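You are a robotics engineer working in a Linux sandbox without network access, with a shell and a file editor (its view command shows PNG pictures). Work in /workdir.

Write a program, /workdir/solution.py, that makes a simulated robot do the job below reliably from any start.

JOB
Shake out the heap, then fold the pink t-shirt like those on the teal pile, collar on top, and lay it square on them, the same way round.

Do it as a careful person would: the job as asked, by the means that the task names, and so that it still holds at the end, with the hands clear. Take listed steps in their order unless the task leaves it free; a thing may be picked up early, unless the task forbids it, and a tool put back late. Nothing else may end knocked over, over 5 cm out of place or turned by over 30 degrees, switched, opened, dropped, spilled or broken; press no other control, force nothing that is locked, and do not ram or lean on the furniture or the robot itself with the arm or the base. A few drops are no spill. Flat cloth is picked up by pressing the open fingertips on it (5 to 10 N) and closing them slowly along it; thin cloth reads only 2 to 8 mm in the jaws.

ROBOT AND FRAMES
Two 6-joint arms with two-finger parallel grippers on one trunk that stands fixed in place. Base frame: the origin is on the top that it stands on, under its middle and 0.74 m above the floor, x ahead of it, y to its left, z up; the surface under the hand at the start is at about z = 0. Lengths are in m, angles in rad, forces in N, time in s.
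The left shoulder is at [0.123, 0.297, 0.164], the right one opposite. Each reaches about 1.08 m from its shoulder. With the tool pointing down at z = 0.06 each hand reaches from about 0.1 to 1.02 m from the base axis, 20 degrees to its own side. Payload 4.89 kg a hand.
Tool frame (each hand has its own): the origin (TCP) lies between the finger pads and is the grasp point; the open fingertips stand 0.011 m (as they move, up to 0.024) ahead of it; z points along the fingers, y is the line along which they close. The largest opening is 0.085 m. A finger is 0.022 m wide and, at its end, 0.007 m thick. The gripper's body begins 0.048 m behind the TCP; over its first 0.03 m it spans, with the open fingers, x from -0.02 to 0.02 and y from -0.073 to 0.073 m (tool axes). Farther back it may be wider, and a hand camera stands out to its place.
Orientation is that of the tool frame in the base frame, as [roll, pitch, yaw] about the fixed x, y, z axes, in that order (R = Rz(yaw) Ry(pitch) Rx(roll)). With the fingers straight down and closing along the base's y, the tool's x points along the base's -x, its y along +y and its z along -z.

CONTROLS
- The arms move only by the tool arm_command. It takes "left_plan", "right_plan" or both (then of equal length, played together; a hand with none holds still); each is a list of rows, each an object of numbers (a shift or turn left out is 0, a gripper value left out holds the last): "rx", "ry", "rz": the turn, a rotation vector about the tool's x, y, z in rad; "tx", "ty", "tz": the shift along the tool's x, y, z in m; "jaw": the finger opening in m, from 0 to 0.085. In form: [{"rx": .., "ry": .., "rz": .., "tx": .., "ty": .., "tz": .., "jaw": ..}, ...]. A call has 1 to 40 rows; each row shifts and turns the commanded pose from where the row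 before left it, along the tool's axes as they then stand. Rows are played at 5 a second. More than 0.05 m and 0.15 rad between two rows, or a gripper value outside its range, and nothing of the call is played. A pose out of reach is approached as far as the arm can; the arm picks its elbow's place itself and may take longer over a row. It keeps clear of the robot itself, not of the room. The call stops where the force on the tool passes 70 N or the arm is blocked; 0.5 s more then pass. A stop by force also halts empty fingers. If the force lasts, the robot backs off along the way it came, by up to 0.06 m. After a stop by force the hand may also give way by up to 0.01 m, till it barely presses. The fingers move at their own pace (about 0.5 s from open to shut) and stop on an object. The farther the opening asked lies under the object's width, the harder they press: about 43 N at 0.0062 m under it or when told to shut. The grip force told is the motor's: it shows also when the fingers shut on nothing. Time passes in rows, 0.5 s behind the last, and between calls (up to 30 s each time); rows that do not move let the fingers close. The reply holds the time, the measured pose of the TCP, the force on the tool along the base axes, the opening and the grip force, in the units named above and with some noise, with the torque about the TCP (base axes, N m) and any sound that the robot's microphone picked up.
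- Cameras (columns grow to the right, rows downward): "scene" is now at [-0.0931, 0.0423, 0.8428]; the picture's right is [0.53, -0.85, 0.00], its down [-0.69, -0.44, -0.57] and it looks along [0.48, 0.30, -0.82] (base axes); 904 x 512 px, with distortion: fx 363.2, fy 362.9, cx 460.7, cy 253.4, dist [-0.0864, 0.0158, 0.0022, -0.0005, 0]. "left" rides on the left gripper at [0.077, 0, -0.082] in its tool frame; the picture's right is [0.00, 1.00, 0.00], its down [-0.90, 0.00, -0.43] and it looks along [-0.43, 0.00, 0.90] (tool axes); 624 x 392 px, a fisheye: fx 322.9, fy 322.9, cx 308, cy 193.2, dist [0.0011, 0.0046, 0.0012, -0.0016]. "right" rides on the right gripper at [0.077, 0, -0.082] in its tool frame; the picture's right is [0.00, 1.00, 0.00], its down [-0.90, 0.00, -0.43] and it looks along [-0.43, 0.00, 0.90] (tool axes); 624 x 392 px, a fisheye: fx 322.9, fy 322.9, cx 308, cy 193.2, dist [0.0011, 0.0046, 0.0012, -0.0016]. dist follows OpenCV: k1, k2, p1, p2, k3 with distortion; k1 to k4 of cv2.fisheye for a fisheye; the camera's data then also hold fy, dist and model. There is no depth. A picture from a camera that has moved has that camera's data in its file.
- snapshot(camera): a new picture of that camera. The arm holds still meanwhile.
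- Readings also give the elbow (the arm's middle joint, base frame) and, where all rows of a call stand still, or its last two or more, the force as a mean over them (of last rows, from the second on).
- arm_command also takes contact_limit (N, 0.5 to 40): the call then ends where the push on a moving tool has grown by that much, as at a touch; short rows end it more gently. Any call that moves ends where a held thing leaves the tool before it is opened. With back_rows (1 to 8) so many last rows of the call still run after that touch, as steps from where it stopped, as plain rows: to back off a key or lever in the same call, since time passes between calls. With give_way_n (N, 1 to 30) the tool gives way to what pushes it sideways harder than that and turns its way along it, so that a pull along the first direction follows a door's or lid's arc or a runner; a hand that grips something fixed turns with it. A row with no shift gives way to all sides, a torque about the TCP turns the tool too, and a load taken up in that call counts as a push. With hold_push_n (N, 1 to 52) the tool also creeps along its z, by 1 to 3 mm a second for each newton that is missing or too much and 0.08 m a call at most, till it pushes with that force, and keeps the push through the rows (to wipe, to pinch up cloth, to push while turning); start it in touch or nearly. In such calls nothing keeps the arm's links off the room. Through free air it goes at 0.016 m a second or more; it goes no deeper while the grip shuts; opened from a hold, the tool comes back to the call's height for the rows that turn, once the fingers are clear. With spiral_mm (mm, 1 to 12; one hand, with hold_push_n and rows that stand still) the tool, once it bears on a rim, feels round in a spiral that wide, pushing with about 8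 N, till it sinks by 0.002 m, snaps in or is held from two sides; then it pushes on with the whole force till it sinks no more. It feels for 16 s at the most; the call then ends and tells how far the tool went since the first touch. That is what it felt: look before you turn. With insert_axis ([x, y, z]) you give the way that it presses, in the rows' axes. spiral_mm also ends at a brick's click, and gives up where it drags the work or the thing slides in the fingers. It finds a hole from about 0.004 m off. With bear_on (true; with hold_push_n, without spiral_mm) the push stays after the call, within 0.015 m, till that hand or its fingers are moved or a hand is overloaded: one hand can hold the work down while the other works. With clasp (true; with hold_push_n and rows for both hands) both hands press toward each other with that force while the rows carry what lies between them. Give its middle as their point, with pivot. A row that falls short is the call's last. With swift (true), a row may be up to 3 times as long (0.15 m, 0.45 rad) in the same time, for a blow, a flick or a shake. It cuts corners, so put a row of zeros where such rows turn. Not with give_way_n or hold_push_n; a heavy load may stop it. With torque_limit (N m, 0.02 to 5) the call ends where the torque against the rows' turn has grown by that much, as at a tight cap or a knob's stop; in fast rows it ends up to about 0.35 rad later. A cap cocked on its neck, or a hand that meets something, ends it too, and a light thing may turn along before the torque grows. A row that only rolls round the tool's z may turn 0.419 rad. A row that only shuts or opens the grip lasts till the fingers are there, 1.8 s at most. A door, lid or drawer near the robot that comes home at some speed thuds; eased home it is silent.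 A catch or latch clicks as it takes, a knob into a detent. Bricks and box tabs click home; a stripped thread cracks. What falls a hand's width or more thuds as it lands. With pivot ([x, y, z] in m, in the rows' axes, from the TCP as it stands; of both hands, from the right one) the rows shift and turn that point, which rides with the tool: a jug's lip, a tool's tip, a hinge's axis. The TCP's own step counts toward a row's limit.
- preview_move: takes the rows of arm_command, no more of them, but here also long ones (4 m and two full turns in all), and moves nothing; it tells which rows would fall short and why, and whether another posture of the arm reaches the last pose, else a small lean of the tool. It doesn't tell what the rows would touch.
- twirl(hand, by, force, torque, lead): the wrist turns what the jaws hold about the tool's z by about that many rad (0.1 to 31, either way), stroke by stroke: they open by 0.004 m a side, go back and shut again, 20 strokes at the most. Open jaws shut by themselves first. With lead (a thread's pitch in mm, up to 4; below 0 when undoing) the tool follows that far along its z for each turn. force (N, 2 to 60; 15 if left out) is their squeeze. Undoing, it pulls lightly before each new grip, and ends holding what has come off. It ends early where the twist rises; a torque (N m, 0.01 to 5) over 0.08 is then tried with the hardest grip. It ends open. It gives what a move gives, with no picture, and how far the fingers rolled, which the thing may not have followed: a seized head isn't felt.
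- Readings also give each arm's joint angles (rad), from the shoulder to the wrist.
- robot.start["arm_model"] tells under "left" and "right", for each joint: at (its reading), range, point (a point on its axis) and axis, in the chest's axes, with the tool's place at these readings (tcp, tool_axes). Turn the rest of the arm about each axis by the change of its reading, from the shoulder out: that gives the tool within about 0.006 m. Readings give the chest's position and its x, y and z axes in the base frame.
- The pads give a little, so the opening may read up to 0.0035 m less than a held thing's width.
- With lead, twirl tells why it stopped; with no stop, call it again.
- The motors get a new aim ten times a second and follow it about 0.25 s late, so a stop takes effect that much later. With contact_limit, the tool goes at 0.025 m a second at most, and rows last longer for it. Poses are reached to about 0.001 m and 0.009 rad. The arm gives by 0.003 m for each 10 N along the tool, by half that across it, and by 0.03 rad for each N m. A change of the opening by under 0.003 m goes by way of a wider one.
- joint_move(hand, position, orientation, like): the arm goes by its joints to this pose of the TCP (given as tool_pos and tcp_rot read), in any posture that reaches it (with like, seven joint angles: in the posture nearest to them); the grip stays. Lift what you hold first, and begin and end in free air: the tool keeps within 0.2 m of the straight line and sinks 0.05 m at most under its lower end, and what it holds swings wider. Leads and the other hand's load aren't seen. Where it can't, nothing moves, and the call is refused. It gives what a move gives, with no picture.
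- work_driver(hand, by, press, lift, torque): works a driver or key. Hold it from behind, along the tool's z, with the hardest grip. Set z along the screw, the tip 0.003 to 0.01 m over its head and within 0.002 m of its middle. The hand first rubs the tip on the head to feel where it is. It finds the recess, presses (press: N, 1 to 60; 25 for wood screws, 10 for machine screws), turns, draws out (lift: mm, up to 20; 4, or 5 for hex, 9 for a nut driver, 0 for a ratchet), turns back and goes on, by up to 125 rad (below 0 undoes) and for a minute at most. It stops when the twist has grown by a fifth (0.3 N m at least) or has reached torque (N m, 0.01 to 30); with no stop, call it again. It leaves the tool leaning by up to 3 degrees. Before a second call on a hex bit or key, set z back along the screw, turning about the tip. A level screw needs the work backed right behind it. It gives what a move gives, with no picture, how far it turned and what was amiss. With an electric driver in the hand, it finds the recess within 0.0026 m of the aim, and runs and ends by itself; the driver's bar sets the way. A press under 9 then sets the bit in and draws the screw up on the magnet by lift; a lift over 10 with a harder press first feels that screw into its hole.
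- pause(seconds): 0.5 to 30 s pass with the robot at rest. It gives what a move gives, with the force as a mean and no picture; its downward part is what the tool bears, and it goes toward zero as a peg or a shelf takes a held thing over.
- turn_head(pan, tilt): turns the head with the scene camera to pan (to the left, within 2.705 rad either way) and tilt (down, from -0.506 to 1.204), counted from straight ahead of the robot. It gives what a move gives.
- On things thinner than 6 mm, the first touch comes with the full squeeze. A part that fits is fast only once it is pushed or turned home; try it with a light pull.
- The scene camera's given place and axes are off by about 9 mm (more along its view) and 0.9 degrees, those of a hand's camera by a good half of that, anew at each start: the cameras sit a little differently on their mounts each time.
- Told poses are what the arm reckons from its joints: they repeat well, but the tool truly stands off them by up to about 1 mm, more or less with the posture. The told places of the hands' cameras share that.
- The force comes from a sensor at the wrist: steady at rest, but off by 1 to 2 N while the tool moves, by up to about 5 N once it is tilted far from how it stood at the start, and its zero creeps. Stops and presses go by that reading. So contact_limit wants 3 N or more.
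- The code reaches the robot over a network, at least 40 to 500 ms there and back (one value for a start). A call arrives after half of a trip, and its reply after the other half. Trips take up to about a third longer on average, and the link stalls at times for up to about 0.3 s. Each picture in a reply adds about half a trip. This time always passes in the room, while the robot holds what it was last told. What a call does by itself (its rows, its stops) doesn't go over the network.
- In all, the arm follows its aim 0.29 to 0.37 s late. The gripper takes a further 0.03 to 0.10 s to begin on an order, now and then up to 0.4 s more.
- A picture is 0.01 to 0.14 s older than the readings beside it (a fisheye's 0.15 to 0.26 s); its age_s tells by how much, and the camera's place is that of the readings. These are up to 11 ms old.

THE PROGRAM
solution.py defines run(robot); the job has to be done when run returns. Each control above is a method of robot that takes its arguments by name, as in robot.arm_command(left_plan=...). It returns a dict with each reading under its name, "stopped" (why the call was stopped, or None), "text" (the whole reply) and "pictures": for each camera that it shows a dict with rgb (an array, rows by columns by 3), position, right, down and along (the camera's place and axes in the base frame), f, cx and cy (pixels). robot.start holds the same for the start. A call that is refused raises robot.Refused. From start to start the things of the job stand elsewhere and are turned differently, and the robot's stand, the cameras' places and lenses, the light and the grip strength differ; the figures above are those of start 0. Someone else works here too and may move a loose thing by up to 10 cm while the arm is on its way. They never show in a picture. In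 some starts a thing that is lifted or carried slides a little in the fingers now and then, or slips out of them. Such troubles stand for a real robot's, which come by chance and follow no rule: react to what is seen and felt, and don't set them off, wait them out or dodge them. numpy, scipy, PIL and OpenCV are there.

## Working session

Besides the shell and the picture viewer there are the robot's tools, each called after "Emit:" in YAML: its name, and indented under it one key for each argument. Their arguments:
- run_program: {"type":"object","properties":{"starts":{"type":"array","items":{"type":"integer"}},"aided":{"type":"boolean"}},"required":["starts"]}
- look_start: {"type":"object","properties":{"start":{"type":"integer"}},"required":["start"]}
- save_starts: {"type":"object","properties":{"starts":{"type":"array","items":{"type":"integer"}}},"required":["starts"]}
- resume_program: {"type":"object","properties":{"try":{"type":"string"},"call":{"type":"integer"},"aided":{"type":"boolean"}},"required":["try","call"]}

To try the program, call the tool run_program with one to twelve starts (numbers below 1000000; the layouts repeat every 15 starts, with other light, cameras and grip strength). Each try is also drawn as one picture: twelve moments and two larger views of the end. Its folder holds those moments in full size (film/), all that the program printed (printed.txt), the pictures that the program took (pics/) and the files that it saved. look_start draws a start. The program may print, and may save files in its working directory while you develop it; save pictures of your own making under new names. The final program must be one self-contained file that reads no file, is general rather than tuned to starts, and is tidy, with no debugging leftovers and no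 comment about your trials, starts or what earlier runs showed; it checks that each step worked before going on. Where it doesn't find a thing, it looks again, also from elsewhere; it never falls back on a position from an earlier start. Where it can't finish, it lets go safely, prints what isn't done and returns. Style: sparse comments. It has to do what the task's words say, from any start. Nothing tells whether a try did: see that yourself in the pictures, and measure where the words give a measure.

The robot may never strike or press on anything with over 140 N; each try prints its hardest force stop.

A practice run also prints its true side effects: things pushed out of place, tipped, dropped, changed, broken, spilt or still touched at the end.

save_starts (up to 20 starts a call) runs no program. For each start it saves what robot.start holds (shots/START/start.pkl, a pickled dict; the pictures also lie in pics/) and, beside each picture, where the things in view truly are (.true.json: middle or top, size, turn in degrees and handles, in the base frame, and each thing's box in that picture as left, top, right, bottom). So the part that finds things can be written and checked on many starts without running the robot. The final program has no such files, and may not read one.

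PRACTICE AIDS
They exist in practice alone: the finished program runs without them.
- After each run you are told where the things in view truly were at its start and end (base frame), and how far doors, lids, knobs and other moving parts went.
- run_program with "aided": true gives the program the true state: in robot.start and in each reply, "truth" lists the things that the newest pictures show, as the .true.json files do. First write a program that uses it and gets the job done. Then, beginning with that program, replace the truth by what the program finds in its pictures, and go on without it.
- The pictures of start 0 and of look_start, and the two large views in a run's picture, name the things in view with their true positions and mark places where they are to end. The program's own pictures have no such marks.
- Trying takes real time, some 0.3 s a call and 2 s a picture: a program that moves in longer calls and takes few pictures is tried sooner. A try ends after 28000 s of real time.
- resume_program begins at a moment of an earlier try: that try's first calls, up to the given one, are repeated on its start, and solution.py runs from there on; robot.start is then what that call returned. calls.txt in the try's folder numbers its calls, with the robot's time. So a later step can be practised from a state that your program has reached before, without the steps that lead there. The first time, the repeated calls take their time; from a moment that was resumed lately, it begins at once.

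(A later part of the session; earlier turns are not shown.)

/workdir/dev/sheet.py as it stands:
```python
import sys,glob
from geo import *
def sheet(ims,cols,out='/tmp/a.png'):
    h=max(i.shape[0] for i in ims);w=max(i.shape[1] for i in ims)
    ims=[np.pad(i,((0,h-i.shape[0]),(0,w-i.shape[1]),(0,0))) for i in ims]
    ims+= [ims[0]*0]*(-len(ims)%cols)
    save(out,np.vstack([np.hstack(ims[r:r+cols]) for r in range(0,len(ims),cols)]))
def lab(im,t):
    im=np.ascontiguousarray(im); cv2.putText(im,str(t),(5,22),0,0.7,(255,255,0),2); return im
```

```bash
cd /workdir/dev/src; cat p6_job.py; cat ../lib.py; ls ..; ls /workdir; ls /workdir/runs
```

```text
# ---------------------------------------------------------------- the job

BOTH = np.array([True, True])
FLIPS = np.pi * np.array([(0, 0), (0, 1), (1, 0), (1, 1)])
TOUCH, HOVER = 0.012, 0.13
HEM_SPAN = 2 * HALF_WIDTH - 0.04


def line_of(points):
    """The heading from the left hand's point to the right hand's, counted so that the arms don't cross on the way."""
    return wrap(heading(points[1, :2] - points[0, :2]) + np.pi / 2) - np.pi / 2


def moved(aim, shift=(0, 0), z=None):
    aim = aim.copy()
    aim[:, :2] += shift
    aim[:, 2] = aim[:, 2] if z is None else z
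    return aim


def firmness(used, firm):
    return np.where(np.array(used)[:, None], firm, FREE)


class Job:
    def __init__(self, robot):
        self.hands = Hands(robot)
        self.table = self.planner = self.pile = self.spots = self.spot = None
        self.shirt_at = None
        self.laid = None
        self.folded = []
        self.failures = 0

    # -- looking

    def panorama(self, pans=(2.0, 1.0, 0.0, -1.0, -2.0)):
        pictures = []
        for pan in pans:
            self.hands.call("turn_head", pan=pan, tilt=1.1)
            pictures.append(self.hands.picture("scene"))
        return pictures

    def survey(self):
        pictures = self.panorama()
        self.table = Table([View(p, self.hands.balls(), (0, 0), 1.2, 0.008, 0) for p in pictures])
        self.planner = Planner(self.hands.arms, self.table)
        self.shirt_at = self.glimpse(pictures + [self.hands.robot.start["pictures"][side] for side in SIDES], View.pink)
        self.find_pile(self.glimpse(pictures, View.teal))

    def glimpse(self, pictures, colour):
        """Roughly where the largest patch of a colour lies on the table."""
        views = [View(p, self.hands.balls(), (0.1, 0), 1.0, 0.008, 0.03) for p in pictures]
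        on_table = self.table.past(views[0].xy).max(-1) < (0.05 if colour is View.pink else -0.04)
        patches = [Patch.find(view, colour(view) & on_table, 0.002) for view in views]
        return max((p for p in patches if p), key=lambda p: p.area).centre if any(patches) else None

    def search_points(self):
        points = place(self.table.pose, box(*(self.table.extent + [0.2, -0.2]), 3))
        return sorted(points, key=lambda p: np.linalg.norm(p - [0.4, 0]))

    def resting(self):
        """Places for an idle hand: where it is, or drawn in toward its base."""
        now = self.hands.state
        now[:, 2], now[:, 4:] = np.maximum(now[:, 2], 0.25), 0
        swings = np.array([-0.5, 0.3, 1.0, 1.6])[:, None] * [1, -1]
        return [now] + [self.hands.unwound(np.c_[self.hands.bases + 0.34 * toward(s), [0.4, 0.4], s, np.zeros((2, 2))])
                        for s in swings]

    def look(self, target, radius, height, z, turn=0.0):
        """A view of a place from straight above, by whichever hand gets there more easily."""
        rests, options = self.resting(), []
        for i, base in enumerate(self.hands.bases):
            used, out = np.arange(2) == i, heading(target - base)
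            firm, sight = firmness(used, np.array([4, 4, 4, 0.3, 1.5, 1.5])), (*target, *(radius * ~used))
            for yaw, slant in [(out + turn + k * np.pi / 3, 0) for k in range(-2, 3)] + [(out, 0.35)]:
                eye = np.array([0, 0, 0, yaw, slant - 0.25, 0])
                axes = tool_pose(eye)[1]
                eye[:3] = np.r_[target - height * np.tan(slant) * toward(yaw), height] + axes @ [-0.077, 0, 0.082 + TIP]
                for rest in rests:
                    aim = self.hands.unwound(np.where(used[:, None], eye, rest))
                    extra = 0.004 * ((aim - rests[0]) ** 2 @ [10, 10, 10, 1, 0, 0]).sum() + 0.3 * slant
                    options.append((extra, i, knot(aim, firm, floor=0.2, sight=sight)))
        costs = self.planner.judge([[k] for _, _, k in options]) + [extra for extra, _, _ in options]

        def routes():
            for _, i, k in (options[n] for n in np.argsort(costs)[:16]):
                yield i, Route(self.hands.state).to(k.aim, k.firm, way=FREE, floor=HOVER, sight=k.sight)

        i, route = self.choose(routes(), "look from above", wanted=1)
        self.hands.move(route.states[1:], jaws=np.where(np.arange(2) == i, 0.085, None), step=0.045)
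        return View(self.hands.picture(SIDES[i]), self.hands.balls(), target, radius + 0.14, z=z)

    def find(self, name, guess, colour, radius, height, z, **areas):
        """The whole outline of a thing; where it isn't seen whole, looks again, also from elsewhere."""
        targets, best, tries = [] if guess is None else [guess], None, 0
        others = iter(self.search_points())
        while tries < 3:
            target = targets.pop() if targets else next(others, None)
            if target is None:
                break
            try:
                view = self.look(target, radius, height, z, 0.5 * tries)
            except Trouble:
                continue
            patch = Patch.find(view, colour(view) & (self.table.past(view.xy).max(-1) < (0.08 if colour is View.pink else 0)), **areas)
            if patch:
                if patch.cut < 0.03 and np.linalg.norm(patch.centre - target) < 0.5 * radius:
                    return patch
                best, tries = min(best or patch, patch, key=lambda p: p.cut), tries + 1
                targets.append(patch.centre)
        if not best:
            raise Trouble(f"the {name} wasn't found")
        return best

    def find_pile(self, guess):
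        self.pile = pile_pose(self.find("pile", guess, View.teal, 0.16, 0.5, PILE_TOP, least=0.015, most=0.08))[0]

    def find_shirt(self):
        cloth = self.find("shirt", self.shirt_at, View.pink, 0.26, 0.6, 0.006)
        self.shirt_at = cloth.centre
        return cloth

    def still_there(self, cloth, used):
        """From just above it: whether the cloth lies as it was seen."""
        for side, state in itertools.compress(zip(SIDES, self.hands.state), used):
            view = View(self.hands.picture(side), self.hands.balls(), state, 0.1, 0.003)
            outside = cloth.outside(view.xy)
            wood = view.seen & (abs(view.hue - 36) < 14) & (view.saturation > 0.2) & (view.value > 0.2)
            if (wood & (outside < -0.022)).sum() + (view.pink() & (outside > 0.05)).sum() > 0.06 * view.seen.sum():
                return False
        return True

    # -- room to work

    def off_pile(self, points):
        return (abs(local(self.pile, points) + [0.108, 0]) - [0.115, 0.095]).max(-1)

    def crowding(self, points):
        """How far the worst of these points on the table intrudes on an edge, the pile or the robot."""
        feet = np.vstack([self.hands.bases, [0, 0]])
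        robot = 0.13 - np.linalg.norm(points[..., None, :] - feet, axis=-1).min(-1)
        return np.maximum(np.max([self.table.past(points).max(-1) + 0.025, 0.025 - self.off_pile(points), robot], 0), 0).max(-1)

    def roomy(self, shape, each):
        """For every heading, the few best poses for a shape on the table, each with a cost."""
        centres = place(self.table.pose, box(*self.table.extent, 40))
        awkward = ((np.linalg.norm(centres[:, None] - self.hands.bases, axis=-1) - 0.5) ** 2).sum(1)
        for turn in self.table.pose[2] + np.arange(0, 2 * np.pi, np.pi / 8):
            points = place(np.array([0, 0, turn]), shape)
            origins = centres - points.mean(0)
            costs = (15 * self.crowding(origins[:, None] + points)) ** 2
            order = costs + awkward + 0.3 * (centres[:, 0] < 0.15)
            for _ in range(each):
                k = order.argmin()
                order[np.linalg.norm(centres - centres[k], axis=1) < 0.06] = np.inf
                yield costs[k], np.r_[origins[k], turn]

    def grip(self, points, z, closing, flips=None):
        """Both hands upright at two points, closing along a heading, their cameras on the given or easier side."""
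        aim = np.c_[points, z + np.zeros(2), closing + np.pi / 2 + np.zeros(2), np.zeros((2, 2))]
        aim[:, 3] += np.pi * (np.cos(aim[:, 3] - heading(points - self.hands.bases)) < 0) if flips is None else flips
        return self.hands.unwound(aim)

    def side_points(self, pose, side):
        return place(pose, [(-0.05, side * FOLD_LINE), (0.055 - LENGTH, side * (FOLD_LINE - 0.012))])

    def folding_costs(self, poses):
        sides = [[knot(self.grip(self.side_points(pose, side)[::order], TOUCH, pose[2] + np.pi / 2), CREASE)]
                 for pose in poses for side in (1, -1) for order in (1, -1)]
        left = 0.07 if np.cos(self.pile[2]) > 0 else -0.07
        halves = []
        for pose in poses:
            points = place(pose, [(-HALF_LINE, left), (-HALF_LINE, -left)])
            aim = self.grip(points, TOUCH, pose[2])
            aim[:, 3] = heading(points[::-1] - points)
            halves.append([knot(aim, CREASE), knot(moved(aim, 0.2 * toward(pose[2]), 0.28), TRACK)])
        return self.planner.judge(sides).reshape(-1, 2, 2).min(2).sum(1) + self.planner.judge(halves)

    def find_spots(self):
        """Poses in which the spread shirt has room and can be folded."""
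        spots = sorted(self.roomy(np.vstack([SHIRT, box((-LENGTH, -0.03), (-0.15, 0.15))]), 3), key=lambda s: s[0])[:30]
        costs = self.folding_costs([pose for _, pose in spots]) + [cost for cost, _ in spots]
        self.spots = [(costs[k], spots[k][1]) for k in np.argsort(costs) if costs[k] < costs.min() + 1.0]

    # -- routes

    def choose(self, routes, purpose, wanted=2):
        """The cheapest of the first few routes that can be planned, with what came along with it."""
        found = []
        for note, route in routes:
            if self.planner.plan(route).cost < np.inf and self.hands.within_reach(route.states):
                found.append((note, route))
                if len(found) == wanted:
                    break
        if not found:
            raise NoWay(f"the arms have no way to {purpose}")
        return min(found, key=lambda f: f[1].cost)

    def follow(self, route, start, end, used=(False, False), **options):
        """Plays the part of a route between two marks and checks that the used hands still hold the cloth."""
        touched = self.hands.move(route.states[route.marks.get(start, 0) + 1:route.marks[end] + 1], **options)
        if not self.hands.holding[np.array(used)].all():
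            raise Trouble("the cloth slipped out of the fingers")
        return touched

    def onward(self, route, used, aim, firm, way=None, **limits):
        """Extends a route for the used hands; an idle one stays out of the way."""
        route.to(np.where(used[:, None], aim, route.end), firmness(used, firm), firmness(used, firm if way is None else way),
                 floor=np.where(used, 0, 0.2), **limits)

    def approach(self, aim, used, firm):
        rest = self.resting()[0]
        hover = np.where(used[:, None], moved(aim, z=np.maximum(aim[:, 2] + 0.08, HOVER)), rest)
        route = Route(self.hands.state).to(hover, firmness(used, NEAR), FREE, "hover", floor=HOVER - 0.005)
        self.onward(route, used, moved(aim, z=aim[:, 2] + 0.03), firm, NEAR)
        self.onward(route, used, aim, firm, mark="pinch")
        return route

    def take(self, route, used, cloth, opening):
        self.follow(route, None, "hover", jaws=np.where(used, opening, 0.03), step=0.045)
        if not self.still_there(cloth, used):
            raise Moved("the shirt was moved")
        self.follow(route, "hover", "pinch", step=0.03)
        self.hands.pinch(used, opening, 7)
        empty = used & ~self.hands.holding
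        if empty.any():
            self.hands.open(empty, opening + 0.015)
            self.hands.pinch(empty, opening + 0.015, 10)
        if (used & ~self.hands.holding).any():
            raise Trouble("the fingers caught no cloth")

    def swing(self, route, used, points, z, hang, mark=None):
        """Carries what hangs from the hands to new points, turning the hands along with the line between them."""
        first = route.end
        if not used.all():
            aim = moved(first, points - first[:, :2], z)
            aim[:, 3] += wrap(heading(points - self.hands.bases) - heading(first[:, :2] - self.hands.bases))
            return self.onward(route, used, aim, TRACK, CARRY, hang=hang * used, mark=mark)
        turn, spans = line_of(points) - line_of(first), [np.linalg.norm(p[0, :2] - p[1, :2]) for p in (first, points)]
        count = int(abs(turn) / 0.35) + 1
        for share in np.arange(1, count + 1) / count:
            span = np.interp(share, (0, 1), spans)
            aim = first.copy()
            aim[:, :2] = (first[:, :2] + share * (points - first[:, :2])).mean(0) + np.outer((-span / 2, span / 2), toward(line_of(first) + share * turn))
            aim[:, 2] += min(2 * share, 1) * (z - first[:, 2])
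            aim[:, 3] += share * turn
            aim[:, 4:] *= 1 - share
            gained = np.linalg.norm(route.end[0, :2] - route.end[1, :2]) - span
            route.to(aim, TRACK if share == 1 else CARRY, CARRY, mark, span=span + max(gained, 0) * (share < 1), hang=hang)

    # -- spreading

    def lay_points(self, lay, span):
        """Where the hands end up; a lay is (x, y, heading of the drag, side that the left hand is on)."""
        return place(lay, [(0, lay[3] * span / 2), (0, -lay[3] * span / 2)])

    def rank_lays(self, lays, used, span, depth, swap=False):
        """Lays (cost, lay), with the cost of the arms' poses at their start and end added."""
        groups = []
        for _, lay in lays:
            points = self.lay_points(lay, span)
            aim = np.where(used[:, None], self.grip(points, 0.02, lay[2] + np.pi / 2), self.resting()[0])
            top = np.where(used[:, None], moved(aim, -depth * toward(lay[2]), depth + 0.04), aim)
            groups.append([knot(aim, firmness(used, NEAR)), knot(top, firmness(used, TRACK), hang=depth * used)])
            if swap:
                groups[-1].append(knot(self.grip(points[::-1], TOUCH, lay[2] + np.pi / 2), CORNER))
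        costs = self.planner.judge(groups) + [cost for cost, _ in lays]
        return [(costs[k], lays[k][1]) for k in np.argsort(costs)]

    def free_lays(self, used, span, depth, swap=False):
        shape = box((-depth, 0.02), (-span / 2 - 0.04, span / 2 + 0.04))
        lays = [(cost / 3, np.r_[pose, side]) for cost, pose in self.roomy(shape, 2) for side in (1, -1)[:used.sum()]]
        return self.rank_lays(sorted(lays, key=lambda l: l[0])[:48], used, span, depth, swap)

    def lay_down(self, route, used, lay, span, depth):
        """Extends a route from the top of a lay: the cloth trails onto the table behind the hands."""
        top, ahead = route.end, toward(lay[2])
        self.onward(route, used, moved(top, (depth - 0.05) * ahead, 0.06), TRACK)
        self.onward(route, used, moved(top, depth * ahead, 0.018), NEAR, mark="down")
        self.onward(route, used, moved(top, (depth + 0.015) * ahead, HOVER + 0.02), LOOSE, mark="away")
< truncated lines 281-292 >
... used, lay, span, depth)
        return route

    def to_top(self, route, used, lay, span, depth, mark="top"):
        self.swing(route, used, self.lay_points(lay, span) - depth * toward(lay[2]), depth + 0.04, depth, mark)

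    def stretch(self, longest):
        """Draws the hands apart till the cloth between them is taut, and eases off a little."""
        now = self.hands.state
        line = now[1, :2] - now[0, :2]
        spread = np.outer((-0.5, 0.5), unit(line))
        route = Route(now).to(moved(now, spread * max(longest - np.linalg.norm(line), 0.01)), LOOSE * [9, 9, 9, 3, 3, 3], mark="wide")
        self.planner.plan(route)
        if route.cost < np.inf and self.follow(route, None, "wide", BOTH, contact_limit=3.0, step=0.01):
            self.hands.move([moved(self.hands.state, -0.014 * spread)])
        now = self.hands.state
        return np.linalg.norm(now[1, :2] - now[0, :2])

    def shake(self, used, ahead):
        now = self.hands.state
        for size in (1.0, 0.5):
            jolts = [(0.05, 0.03), (-0.05, -0.05)] * 2 + [(0, 0)]
            states = [np.where(used[:, None], moved(now, size * a * ahead, now[:, 2] + size * z), now) for a, z in jolts]
            knots = Knot(*map(np.array, zip(*[knot(state, FIXED) for state in states])))
            if self.planner.strains(knots.aim, knots).max() < 0.02:
                left, right = self.hands.rows(np.repeat(states, 2, axis=0))
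                self.hands.call("arm_command", left_plan=left, right_plan=right, swift=True)
                return

    def put_down(self, used, lays, span, depth):
        def routes():
            for _, lay in lays[:10]:
                route = Route(self.hands.state)
                self.to_top(route, used, lay, span, depth)
                self.lay_down(route, used, lay, span, depth)
                yield lay, route

        lay, route = self.choose(routes(), "lay the shirt down", wanted=1)
        self.follow(route, None, "down", used)
        self.hands.open(used, 0.03)
        self.follow(route, "down", "away")
        self.laid, self.shirt_at = lay, place(lay, [-depth / 2, 0])

    def touch_height(self, points):
        return TOUCH + PILE_TOP * (self.off_pile(points) < 0.025)

    def near_lays(self, lays, points, span):
        """Lays in order of their cost with the turn from the line through these points added."""
        return sorted(((cost + 0.03 * (line_of(self.lay_points(lay, span)) - line_of(points)) ** 2, lay) for cost, lay in lays),
                      key=lambda l: l[0])

    def lift_two(self, cloth, points, span, depth, lays_for, exact=False):
        """Takes the cloth by two points, shakes it out between the hands and lays it down."""
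        picks = [(order, self.grip(points[::order], self.touch_height(points[::order]), heading(points[1] - points[0]), flips))
                 for order in (1, -1) for flips in FLIPS]
        costs = self.planner.judge([[knot(aim, CORNER)] for _, aim in picks])
        lays = {order: self.near_lays(lays_for(order), points[::order], span) for order in (1, -1)}
        options = sorted(((cost + more + 0.004 * (abs(aim[:, 3] - heading(aim[:, :2] - self.hands.bases)) ** 2).sum() + 0.05 * rank, order, aim, lay)
                          for cost, (order, aim) in zip(costs, picks) if cost < 0.6
                          for rank, (more, lay) in enumerate(lays[order][:4])), key=lambda o: o[0])
        (order, lay), route = self.choose((((order, lay), self.lifting(aim, BOTH, cloth, lay, span, depth))
                                           for _, order, aim, lay in options[:14]), "lift the shirt with both hands")
        self.take(route, BOTH, cloth, 0.035)
        self.follow(route, "pinch", "top", BOTH)
        span = self.stretch(span + 0.04 if exact else 0.5)
        self.shake(BOTH, toward(lay[2]))
        others = lays[order] if exact else self.near_lays(self.free_lays(BOTH, span, depth), self.hands.state, span)
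        self.put_down(BOTH, [(0, lay)] * exact + others, span, depth)

    def lift_one(self, cloth, point):
        """Takes the cloth by one point, shakes it out and lays it down lengthwise."""
        points, depth, options = np.array([point, point]), 0.48, []
        for used in np.eye(2, dtype=bool):
            aims = [np.where(used[:, None], self.grip(points, self.touch_height(points), heading(point - cloth.centre) + np.pi / 2, flips),
                             self.resting()[0]) for flips in FLIPS[::3]]
            costs = self.planner.judge([[knot(aim, firmness(used, CORNER))] for aim in aims])
            if costs.min() < 0.6:
                lays = self.free_lays(used, 0, depth)[:4]
                options += [(cost + more, used, aim, lay) for cost, aim in zip(costs, aims) for more, lay in lays]
        (used, lay), route = self.choose((((used, lay), self.lifting(aim, used, cloth, lay, 0, depth))
                                          for _, used, aim, lay in sorted(options, key=lambda o: o[0])), "lift the shirt")
        self.take(route, used, cloth, 0.035)
        self.follow(route, "pinch", "top", used)
        self.shake(used, toward(lay[2]))
        self.put_down(used, [(0, lay)], 0, depth)

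    def lift_hem(self, cloth, pose, corners):
        """Takes the shirt by its hem and lays it front up where it can be folded, or on the way there."""
        points = np.array([cloth.inset(corner, 0.02) for corner in corners])
        front = 1 if shows_print(cloth, pose) else -1

        def final(order):
            lays = [(cost, np.r_[place(spot, [0.015 - LENGTH, 0]), spot[2] + np.pi, -front * order]) for cost, spot in self.spots]
            return [l for l in self.rank_lays(lays, BOTH, HEM_SPAN, LENGTH) if l[0] < self.spots[0][0] + 2]

        try:
            self.lift_two(cloth, points, HEM_SPAN, LENGTH, final, exact=True)
        except NoWay:
            lays = self.free_lays(BOTH, HEM_SPAN, LENGTH, swap=True)
            self.lift_two(cloth, points, HEM_SPAN, LENGTH, lambda order: lays, exact=True)

    def spread(self, cloth, pose, misfit):
        """One step toward a flat shirt: by the hem where that shows, else by the cloth's far corners."""
        corners, shares = cloth.corners()
        if misfit < 1.6:
            ends = place(pose, [(-LENGTH, HALF_WIDTH + 0.02), (-LENGTH, -HALF_WIDTH - 0.02)])
            return self.lift_hem(cloth, pose, [cloth.outline[np.linalg.norm(cloth.outline - end, axis=1).argmin()] for end in ends])
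        trailing = np.zeros(len(corners)) if self.laid is None else -local(self.laid, corners)[:, 0]
        for off, pose, ends in hem_poses(cloth):
            if off < (0.018 if self.laid is not None and np.cos(pose[2] - self.laid[2]) > 0.6 else 0.011):
                return self.lift_hem(cloth, pose, ends)
        pairs = sorted(itertools.combinations(range(len(corners)), 2), reverse=True,
                       key=lambda p: np.linalg.norm(corners[p[0]] - corners[p[1]]) + trailing[list(p)].max() - 0.2 * shares[list(p)].sum())
        depth = 0.018 + 0.008 * (self.failures % 3)
        lays = self.free_lays(BOTH, 0.42, 0.38)
        for pair in pairs[:2]:
            try:
                return self.lift_two(cloth, np.array([cloth.inset(corners[k], depth) for k in pair]), 0.42, 0.38, lambda order: lays)
            except NoWay:
                pass
        for k in np.argsort(shares - trailing)[:3]:
            try:
                return self.lift_one(cloth, cloth.inset(corners[k], depth))
            except NoWay:
                pass
        raise Trouble("the shirt is out of reach")

    # -- folding

    def creasing(self, points, closing):
        """The ways to pinch a fold line at two points, easiest first."""
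        aims = [self.grip(points[::order], TOUCH, closing, flips) for order in (1, -1) for flips in FLIPS]
        costs = self.planner.judge([[knot(aim, CREASE)] for aim in aims])
        costs += [0.004 * ((aim[:, 3] - heading(aim[:, :2] - self.hands.bases)) ** 2).sum() for aim in aims]
        return [aims[k] for k in np.argsort(costs) if costs[k] < 1.5]

    def set_down(self, route, aim, out, z):
        """Extends a route: brings a held fold down to aim, then strokes it flat outward."""
        route.to(moved(aim, -0.06 * out, z + 0.04), TRACK).to(moved(aim, z=z), NEAR * [1, 1, 1, 2, 1, 3], mark="down")
        route.to(moved(aim, 0.03 * out, z + 0.004), NEAR).to(moved(aim, 0.04 * out, z + HOVER), LOOSE, mark="away")

    def let_go(self, route):
        self.hands.open(BOTH, 0.022)
        self.follow(route, "down", "away", step=0.02)

    def fold_side(self, cloth, pose, side):
        """Lifts the fold line till the side hangs free, then lowers it outward so that the side goes under."""
        out = side * toward(pose[2] + np.pi / 2)

        def routes():
            for aim in self.creasing(self.side_points(pose, side), heading(out)):
                route = self.approach(aim, BOTH, CREASE).to(moved(aim, -0.01 * out, 0.05), NEAR)
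                route.to(moved(aim, -0.15 * out, 0.165), TRACK, mark="top")
                self.set_down(route, moved(aim, -0.012 * out), out, 0.02)
                yield None, route

        route = self.choose(routes(), "fold a side")[1]
        self.take(route, BOTH, cloth, 0.045)
        self.folded.append(side)
        self.follow(route, "pinch", "down", BOTH, step=0.03)
        self.let_go(route)

    def stack(self, cloth, pose):
        """Lifts the strip by its middle, so that it hangs doubled, and trails it onto the pile."""
        (left,), (right,) = cloth.edges(pose, -HALF_LINE)
        across = np.array([left - 0.018, right + 0.018])
        points, ahead = place(pose, np.c_[[-HALF_LINE] * 2, across]), toward(pose[2])
        span, back = across[0] - across[1], -toward(self.pile[2])

        def routes():
            for aim in self.creasing(points, pose[2]):
                side = np.sign(local(pose, aim[0, :2])[1] - across.mean())
                ends = place(self.pile, [(-0.194, side * span / 2), (-0.194, -side * span / 2)])
                route = self.approach(aim, BOTH, CREASE).to(moved(aim, 0.01 * ahead, 0.05), NEAR)
                route.to(moved(aim, 0.17 * ahead, 0.22), TRACK).to(moved(aim, 0.17 * ahead, 0.30), CARRY, span=span)
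                self.swing(route, BOTH, ends - 0.25 * back, 0.29, 0.22, "top")
                end = moved(route.end, 0.25 * back)
                route.to(moved(end, -0.19 * back, 0.235), TRACK, hang=0.17)
                self.set_down(route, end, back, PILE_TOP + 0.028)
                yield None, route

        route = self.choose(routes(), "carry the shirt to the pile", wanted=4)[1]
        self.take(route, BOTH, cloth, 0.05)
        self.folded, self.laid = [], None
        self.follow(route, "pinch", "top", BOTH, step=0.03)
        self.follow(route, "top", "down", BOTH, step=0.025)
        self.shirt_at = place(self.pile, [-0.11, 0])
        self.let_go(route)

    def neat(self):
        cloth = self.find("shirt", self.shirt_at, View.pink, 0.16, 0.5, PILE_TOP + 0.015)
        return True

    # -- all together

    def recover(self):
        """Lowers what the hands still hold, lets go and lifts them clear."""
        used = self.hands.holding
        if (self.hands.state[used, 2] > 0.2).any():
            span = np.linalg.norm(np.diff(self.hands.state[:, :2], axis=0)) * used.all()
            try:
                return self.put_down(used, self.free_lays(used, span, 0.4), span, 0.4)
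            except Trouble:
                pass
        self.hands.open(BOTH, 0.03)
        now = self.hands.state
        route = self.planner.plan(Route(now).to(moved(now, z=np.maximum(now[:, 2], HOVER + 0.03)), LOOSE))
        self.hands.move(route.states[1:])

    def step(self):
        """Looks at the shirt and does what is next; returns True once it lies neatly on the pile."""
        cloth = self.find_shirt()
        pose, misfit = shirt_pose(cloth, self.folded)
        if self.folded and misfit > 1.5:
            self.folded, self.laid = [], None
            pose, misfit = shirt_pose(cloth)
        if len(self.folded) == 2:
            self.stack(cloth, pose)
            return self.neat()
        if self.folded:
            self.fold_side(cloth, pose, -self.folded[0])
        elif misfit < 1 and shows_print(cloth, pose) and self.folding_costs([pose])[0] < self.spots[0][0] + 1.5:
            self.fold_side(cloth, pose, 1)
        else:
            self.spread(cloth, pose, misfit)
        return False

    def work(self):
        self.survey()
        self.find_spots()
        for _ in range(STEPS):
            try:
                if self.step():
                    return
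            except Trouble as trouble:
                print("Trying again:", trouble)
                self.failures += 1
                self.recover()
        raise Trouble("the shirt doesn't lie neatly folded on the pile")


def run(robot):
    try:
        Job(robot).work()
        print("The shirt lies folded on the pile.")
    except Trouble as trouble:
        print("Not done:", trouble)
import glob,pickle,re,json
for f in sorted(glob.glob('/workdir/dev/src/p[0-4]*.py')): exec(compile(open(f).read(),f,'exec'))
from geo import load,save
from sheet import sheet,lab
def start(s): return pickle.load(open(f'/workdir/shots/{s}/start.pkl','rb'))
def arms_of(st): return [Arm(st['arm_model'][a],np.array(st['chest position'])) for a in SIDES]
def state_of(rep,arms):
    out=[]
    for a,arm in zip(SIDES,arms):
        R=Rotation.from_euler('xyz',rep[a+'_tcp_rot']).as_matrix(); p=np.array(rep[a+'_tool_pos'])+TIP*R[:,2]
        e=Rotation.from_matrix(R*[-1,1,-1]).as_euler('ZYX')*[1,-1,1]
        out.append([*p,*e])
    return np.array(out)
def balls_of(st,arms):
    S=state_of(st,arms)
    return np.vstack([np.c_[arm.solve(s)[2],Arm.RADII] for arm,s in zip(arms,S)]+[POST])
def show(img): return np.ascontiguousarray(np.clip(img,0,255).astype(np.uint8)[::-1,::-1])
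def px(view,p):
    n=view.xy.shape[0]; c=(np.asarray(p)-view.origin)/view.step
    return np.int32(np.round(np.stack([n-1-c[...,1],n-1-c[...,0]],-1)))
def planner_of(s):
    t=Table.__new__(Table); t.__dict__=pickle.load(open('/workdir/dev/tables.pkl','rb'))[s]
    return Planner(arms_of(start(s)),t)
PILES={5:(-0.02,-0.19,0),8:(0.02,-0.19,0),1:(0.11,-0.225,-0.35),0:(0.11,-0.15,-0.2),10:(0.035,-0.175,-0.2),2:(0.055,-0.2,0),3:(0.16,-0.21,-0.1),4:(0.1,-0.21,0),
 7:(0.337,-0.007,np.radians(221-360)),11:(0.263,0.037,np.radians(195-360)),12:(0.274,0.032,np.radians(238-360)),14:(0.267,0.057,np.radians(211-360))}
base0.py
cal.py
e1.py
e10.py
e11.py
e2.py
e3.py
e4.py
e5.py
e6.py
e7.py
e8.py
e9.py
geo.py
kin.py
lib.py
sheet.py
show.py
src
t.py
t2.py
tables.pkl
dev
pics
runs
shots
solution.py
start0
002_start1
003_start0
004_start0
004_start4
004_start6
005_start6
006_start6
007_start6
008_start6
009_start6
010_start6
011_start6
012_start6
013_start0
013_start1
013_start10
013_start11
013_start12
013_start14
013_start2
013_start3
013_start4
013_start5
013_start7
013_start8
```

```bash
cd /workdir/dev/src; sed -n 272,300p p6_job.py; cat ../sheet.py ../geo.py; ls /workdir/runs/013_start0 /workdir/runs/013_start0/pics /workdir/runs/012_start6; cat ../e11.py
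```

```text
        lays = [(cost / 3, np.r_[pose, side]) for cost, pose in self.roomy(shape, 2) for side in (1, -1)[:used.sum()]]
        return self.rank_lays(sorted(lays, key=lambda l: l[0])[:48], used, span, depth, swap)

    def lay_down(self, route, used, lay, span, depth):
        """Extends a route from the top of a lay: the cloth trails onto the table behind the hands."""
        top, ahead = route.end, toward(lay[2])
        self.onward(route, used, moved(top, (depth - 0.05) * ahead, 0.06), TRACK)
        self.onward(route, used, moved(top, depth * ahead, 0.018), NEAR, mark="down")
        self.onward(route, used, moved(top, (depth + 0.015) * ahead, HOVER + 0.02), LOOSE, mark="away")

    def lifting(self, aim, used, cloth, lay, span, depth):
        """A whole route: pinch, lift, carry to the start of a lay, stretch there and lay down."""
        route = self.approach(aim, used, CORNER)
        inward = unit(cloth.centre - aim[used, :2].mean(0))
        self.onward(route, used, moved(aim, 0.01 * inward, aim[:, 2] + 0.05), NEAR)
        self.onward(route, used, moved(aim, 0.07 * inward, 0.25), CARRY, mark="lifted",
                    span=np.linalg.norm(aim[0, :2] - aim[1, :2]) * used.all())
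        self.to_top(route, used, lay, min(span, np.linalg.norm(aim[0, :2] - aim[1, :2])) * used.all(), depth)
        if used.all():
            self.to_top(route, used, lay, span, depth, "stretched")
        self.lay_down(route, used, lay, span, depth)
        return route

    def to_top(self, route, used, lay, span, depth, mark="top"):
        self.swing(route, used, self.lay_points(lay, span) - depth * toward(lay[2]), depth + 0.04, depth, mark)

    def stretch(self, longest):
        """Draws the hands apart till the cloth between them is taut, and eases off a little."""
        now = self.hands.state
import sys,glob
from geo import *
def sheet(ims,cols,out='/tmp/a.png'):
    h=max(i.shape[0] for i in ims);w=max(i.shape[1] for i in ims)
    ims=[np.pad(i,((0,h-i.shape[0]),(0,w-i.shape[1]),(0,0))) for i in ims]
    ims+= [ims[0]*0]*(-len(ims)%cols)
    save(out,np.vstack([np.hstack(ims[r:r+cols]) for r in range(0,len(ims),cols)]))
def lab(im,t):
    im=np.ascontiguousarray(im); cv2.putText(im,str(t),(5,22),0,0.7,(255,255,0),2); return im
import numpy as np, cv2, json, pickle
def project(cam, pts):
    pts=np.asarray(pts,float)
    d=pts-np.asarray(cam['position'])
    x,y,z=d@np.asarray(cam['right']),d@np.asarray(cam['down']),d@np.asarray(cam['along'])
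    k=cam['dist']
    if cam['model']=='fisheye':
        r=np.hypot(x,y)+1e-12; t=np.arctan2(r,z); t2=t*t
        s=t*(1+t2*(k[0]+t2*(k[1]+t2*(k[2]+t2*k[3]))))/r
        u,v=x*s,y*s; ok=t<1.15
    else:
        zz=np.maximum(z,1e-6); a,b=x/zz,y/zz; r2=a*a+b*b
        ok=(z>0.02)&(r2<2.6); r2=np.minimum(r2,3)
        g=1+r2*(k[0]+r2*(k[1]+r2*k[4]))
        u=a*g+2*k[2]*a*b+k[3]*(r2+2*a*a); v=b*g+k[2]*(r2+2*b*b)+2*k[3]*a*b
    u=np.where(ok,cam['f']*u+cam['cx'],-1e4); v=np.where(ok,cam['fy']*v+cam['cy'],-1e4)
    return np.stack([u,v],-1)
def load(p):
    c=json.load(open(p[:-4]+'.json')); c['rgb']=cv2.imread(p)[...,::-1].copy(); return c
def ortho(cam,x0=-0.3,x1=1.1,y0=-1.1,y1=1.1,res=0.002,z=0.0):
    xs=np.arange(x1,x0,-res); ys=np.arange(y1,y0,-res)
    P=np.stack([*np.meshgrid(xs,ys,indexing='ij'),np.full((len(xs),len(ys)),z)],-1)
    uv=project(cam,P).astype(np.float32)
    return cv2.remap(cam['rgb'],uv[...,0],uv[...,1],cv2.INTER_CUBIC)
def grid(im,x1=1.1,y1=1.1,res=0.002,step=0.1):
    im=im.copy()
    for x in np.arange(-1,1.5,step):
        for y in np.arange(-1.5,1.5,step):
            p=(int(round((y1-y)/res)),int(round((x1-x)/res)))
            big=abs(x/0.5-round(x/0.5))<1e-3 and abs(y/0.5-round(y/0.5))<1e-3
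            cv2.circle(im,p,3 if big else 1,(255,0,0) if big else (0,0,255),-1)
    return im
def save(p,rgb): cv2.imwrite(p,np.ascontiguousarray(rgb[...,::-1]))
/workdir/runs/012_start6:
calls.txt
film
film.png
log.txt
pics
printed.txt
solution.py

/workdir/runs/013_start0:
calls.txt
film
film.png
log.txt
pics
prev.pkl
printed.txt
solution.py

/workdir/runs/013_start0/pics:
000_left.json
000_left.png
000_right.json
000_right.png
000_scene.json
000_scene.png
002_scene.json
002_scene.png
004_scene.json
004_scene.png
006_scene.json
006_scene.png
008_scene.json
008_scene.png
010_scene.json
010_scene.png
import pickle
def run(robot):
    b=Bot(robot); s=robot.start
    pics=[(dict(s),p) for p in s['pictures'].values()]
    for pan in (-2.0,-1.0,0.0,1.0,2.0):
        rep=b.head(pan,1.1)
        print(list(rep.get('pictures',{})),file=LOG)
        p=rep['pictures']['scene'] if rep.get('pictures') else b.snap('scene')
    A={a:Arm(s['arm_model'][a],np.array(s['chest position'])) for a in SIDES}
    rng=np.random.default_rng(int(abs(s['left_tool_pos'][0])*1e4))
    data=[]
    for k in range(90):
        poses={}
        mode=k%3
        c=np.array([rng.uniform(0.05,0.55),rng.uniform(-0.3,0.3),rng.uniform(0.08,0.5)])
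        for a in SIDES:
            p,R=b.pose(a)
            if mode==0: q=c+rng.normal(0,0.04,3); 
            elif (mode==1)==(a=='left'):
                q=np.array([rng.uniform(-0.1,0.25),rng.uniform(-0.05,0.5)*A[a].m,rng.uniform(0.06,0.45)])
            else: q=None
            if q is None: poses[a]=[(p,R,None)]*30; continue
            q[2]=max(q[2],0.06)
            Q=down(rng.uniform(-1.8,1.8),rng.normal(0,0.4),rng.normal(0,0.3)); rv=Rot.from_matrix(R.T@Q).as_rotvec()
            poses[a]=[(p+(q-p)*f,R@Rot.from_rotvec(rv*f).as_matrix(),None) for f in np.linspace(0.3,1,30)]
        t=time.time()
        try: rep=robot.preview_move(**{a+'_plan':b.rows(a,poses[a]) for a in SIDES})
        except robot.Refused as e: rep={'text':'REFUSED '+str(e)}
        data.append((poses,rep['text']))
        if k<6: print(time.time()-t,{k:v for k,v in rep.items()},file=LOG,flush=True)
    pickle.dump(data,open('prev.pkl','wb'))
```

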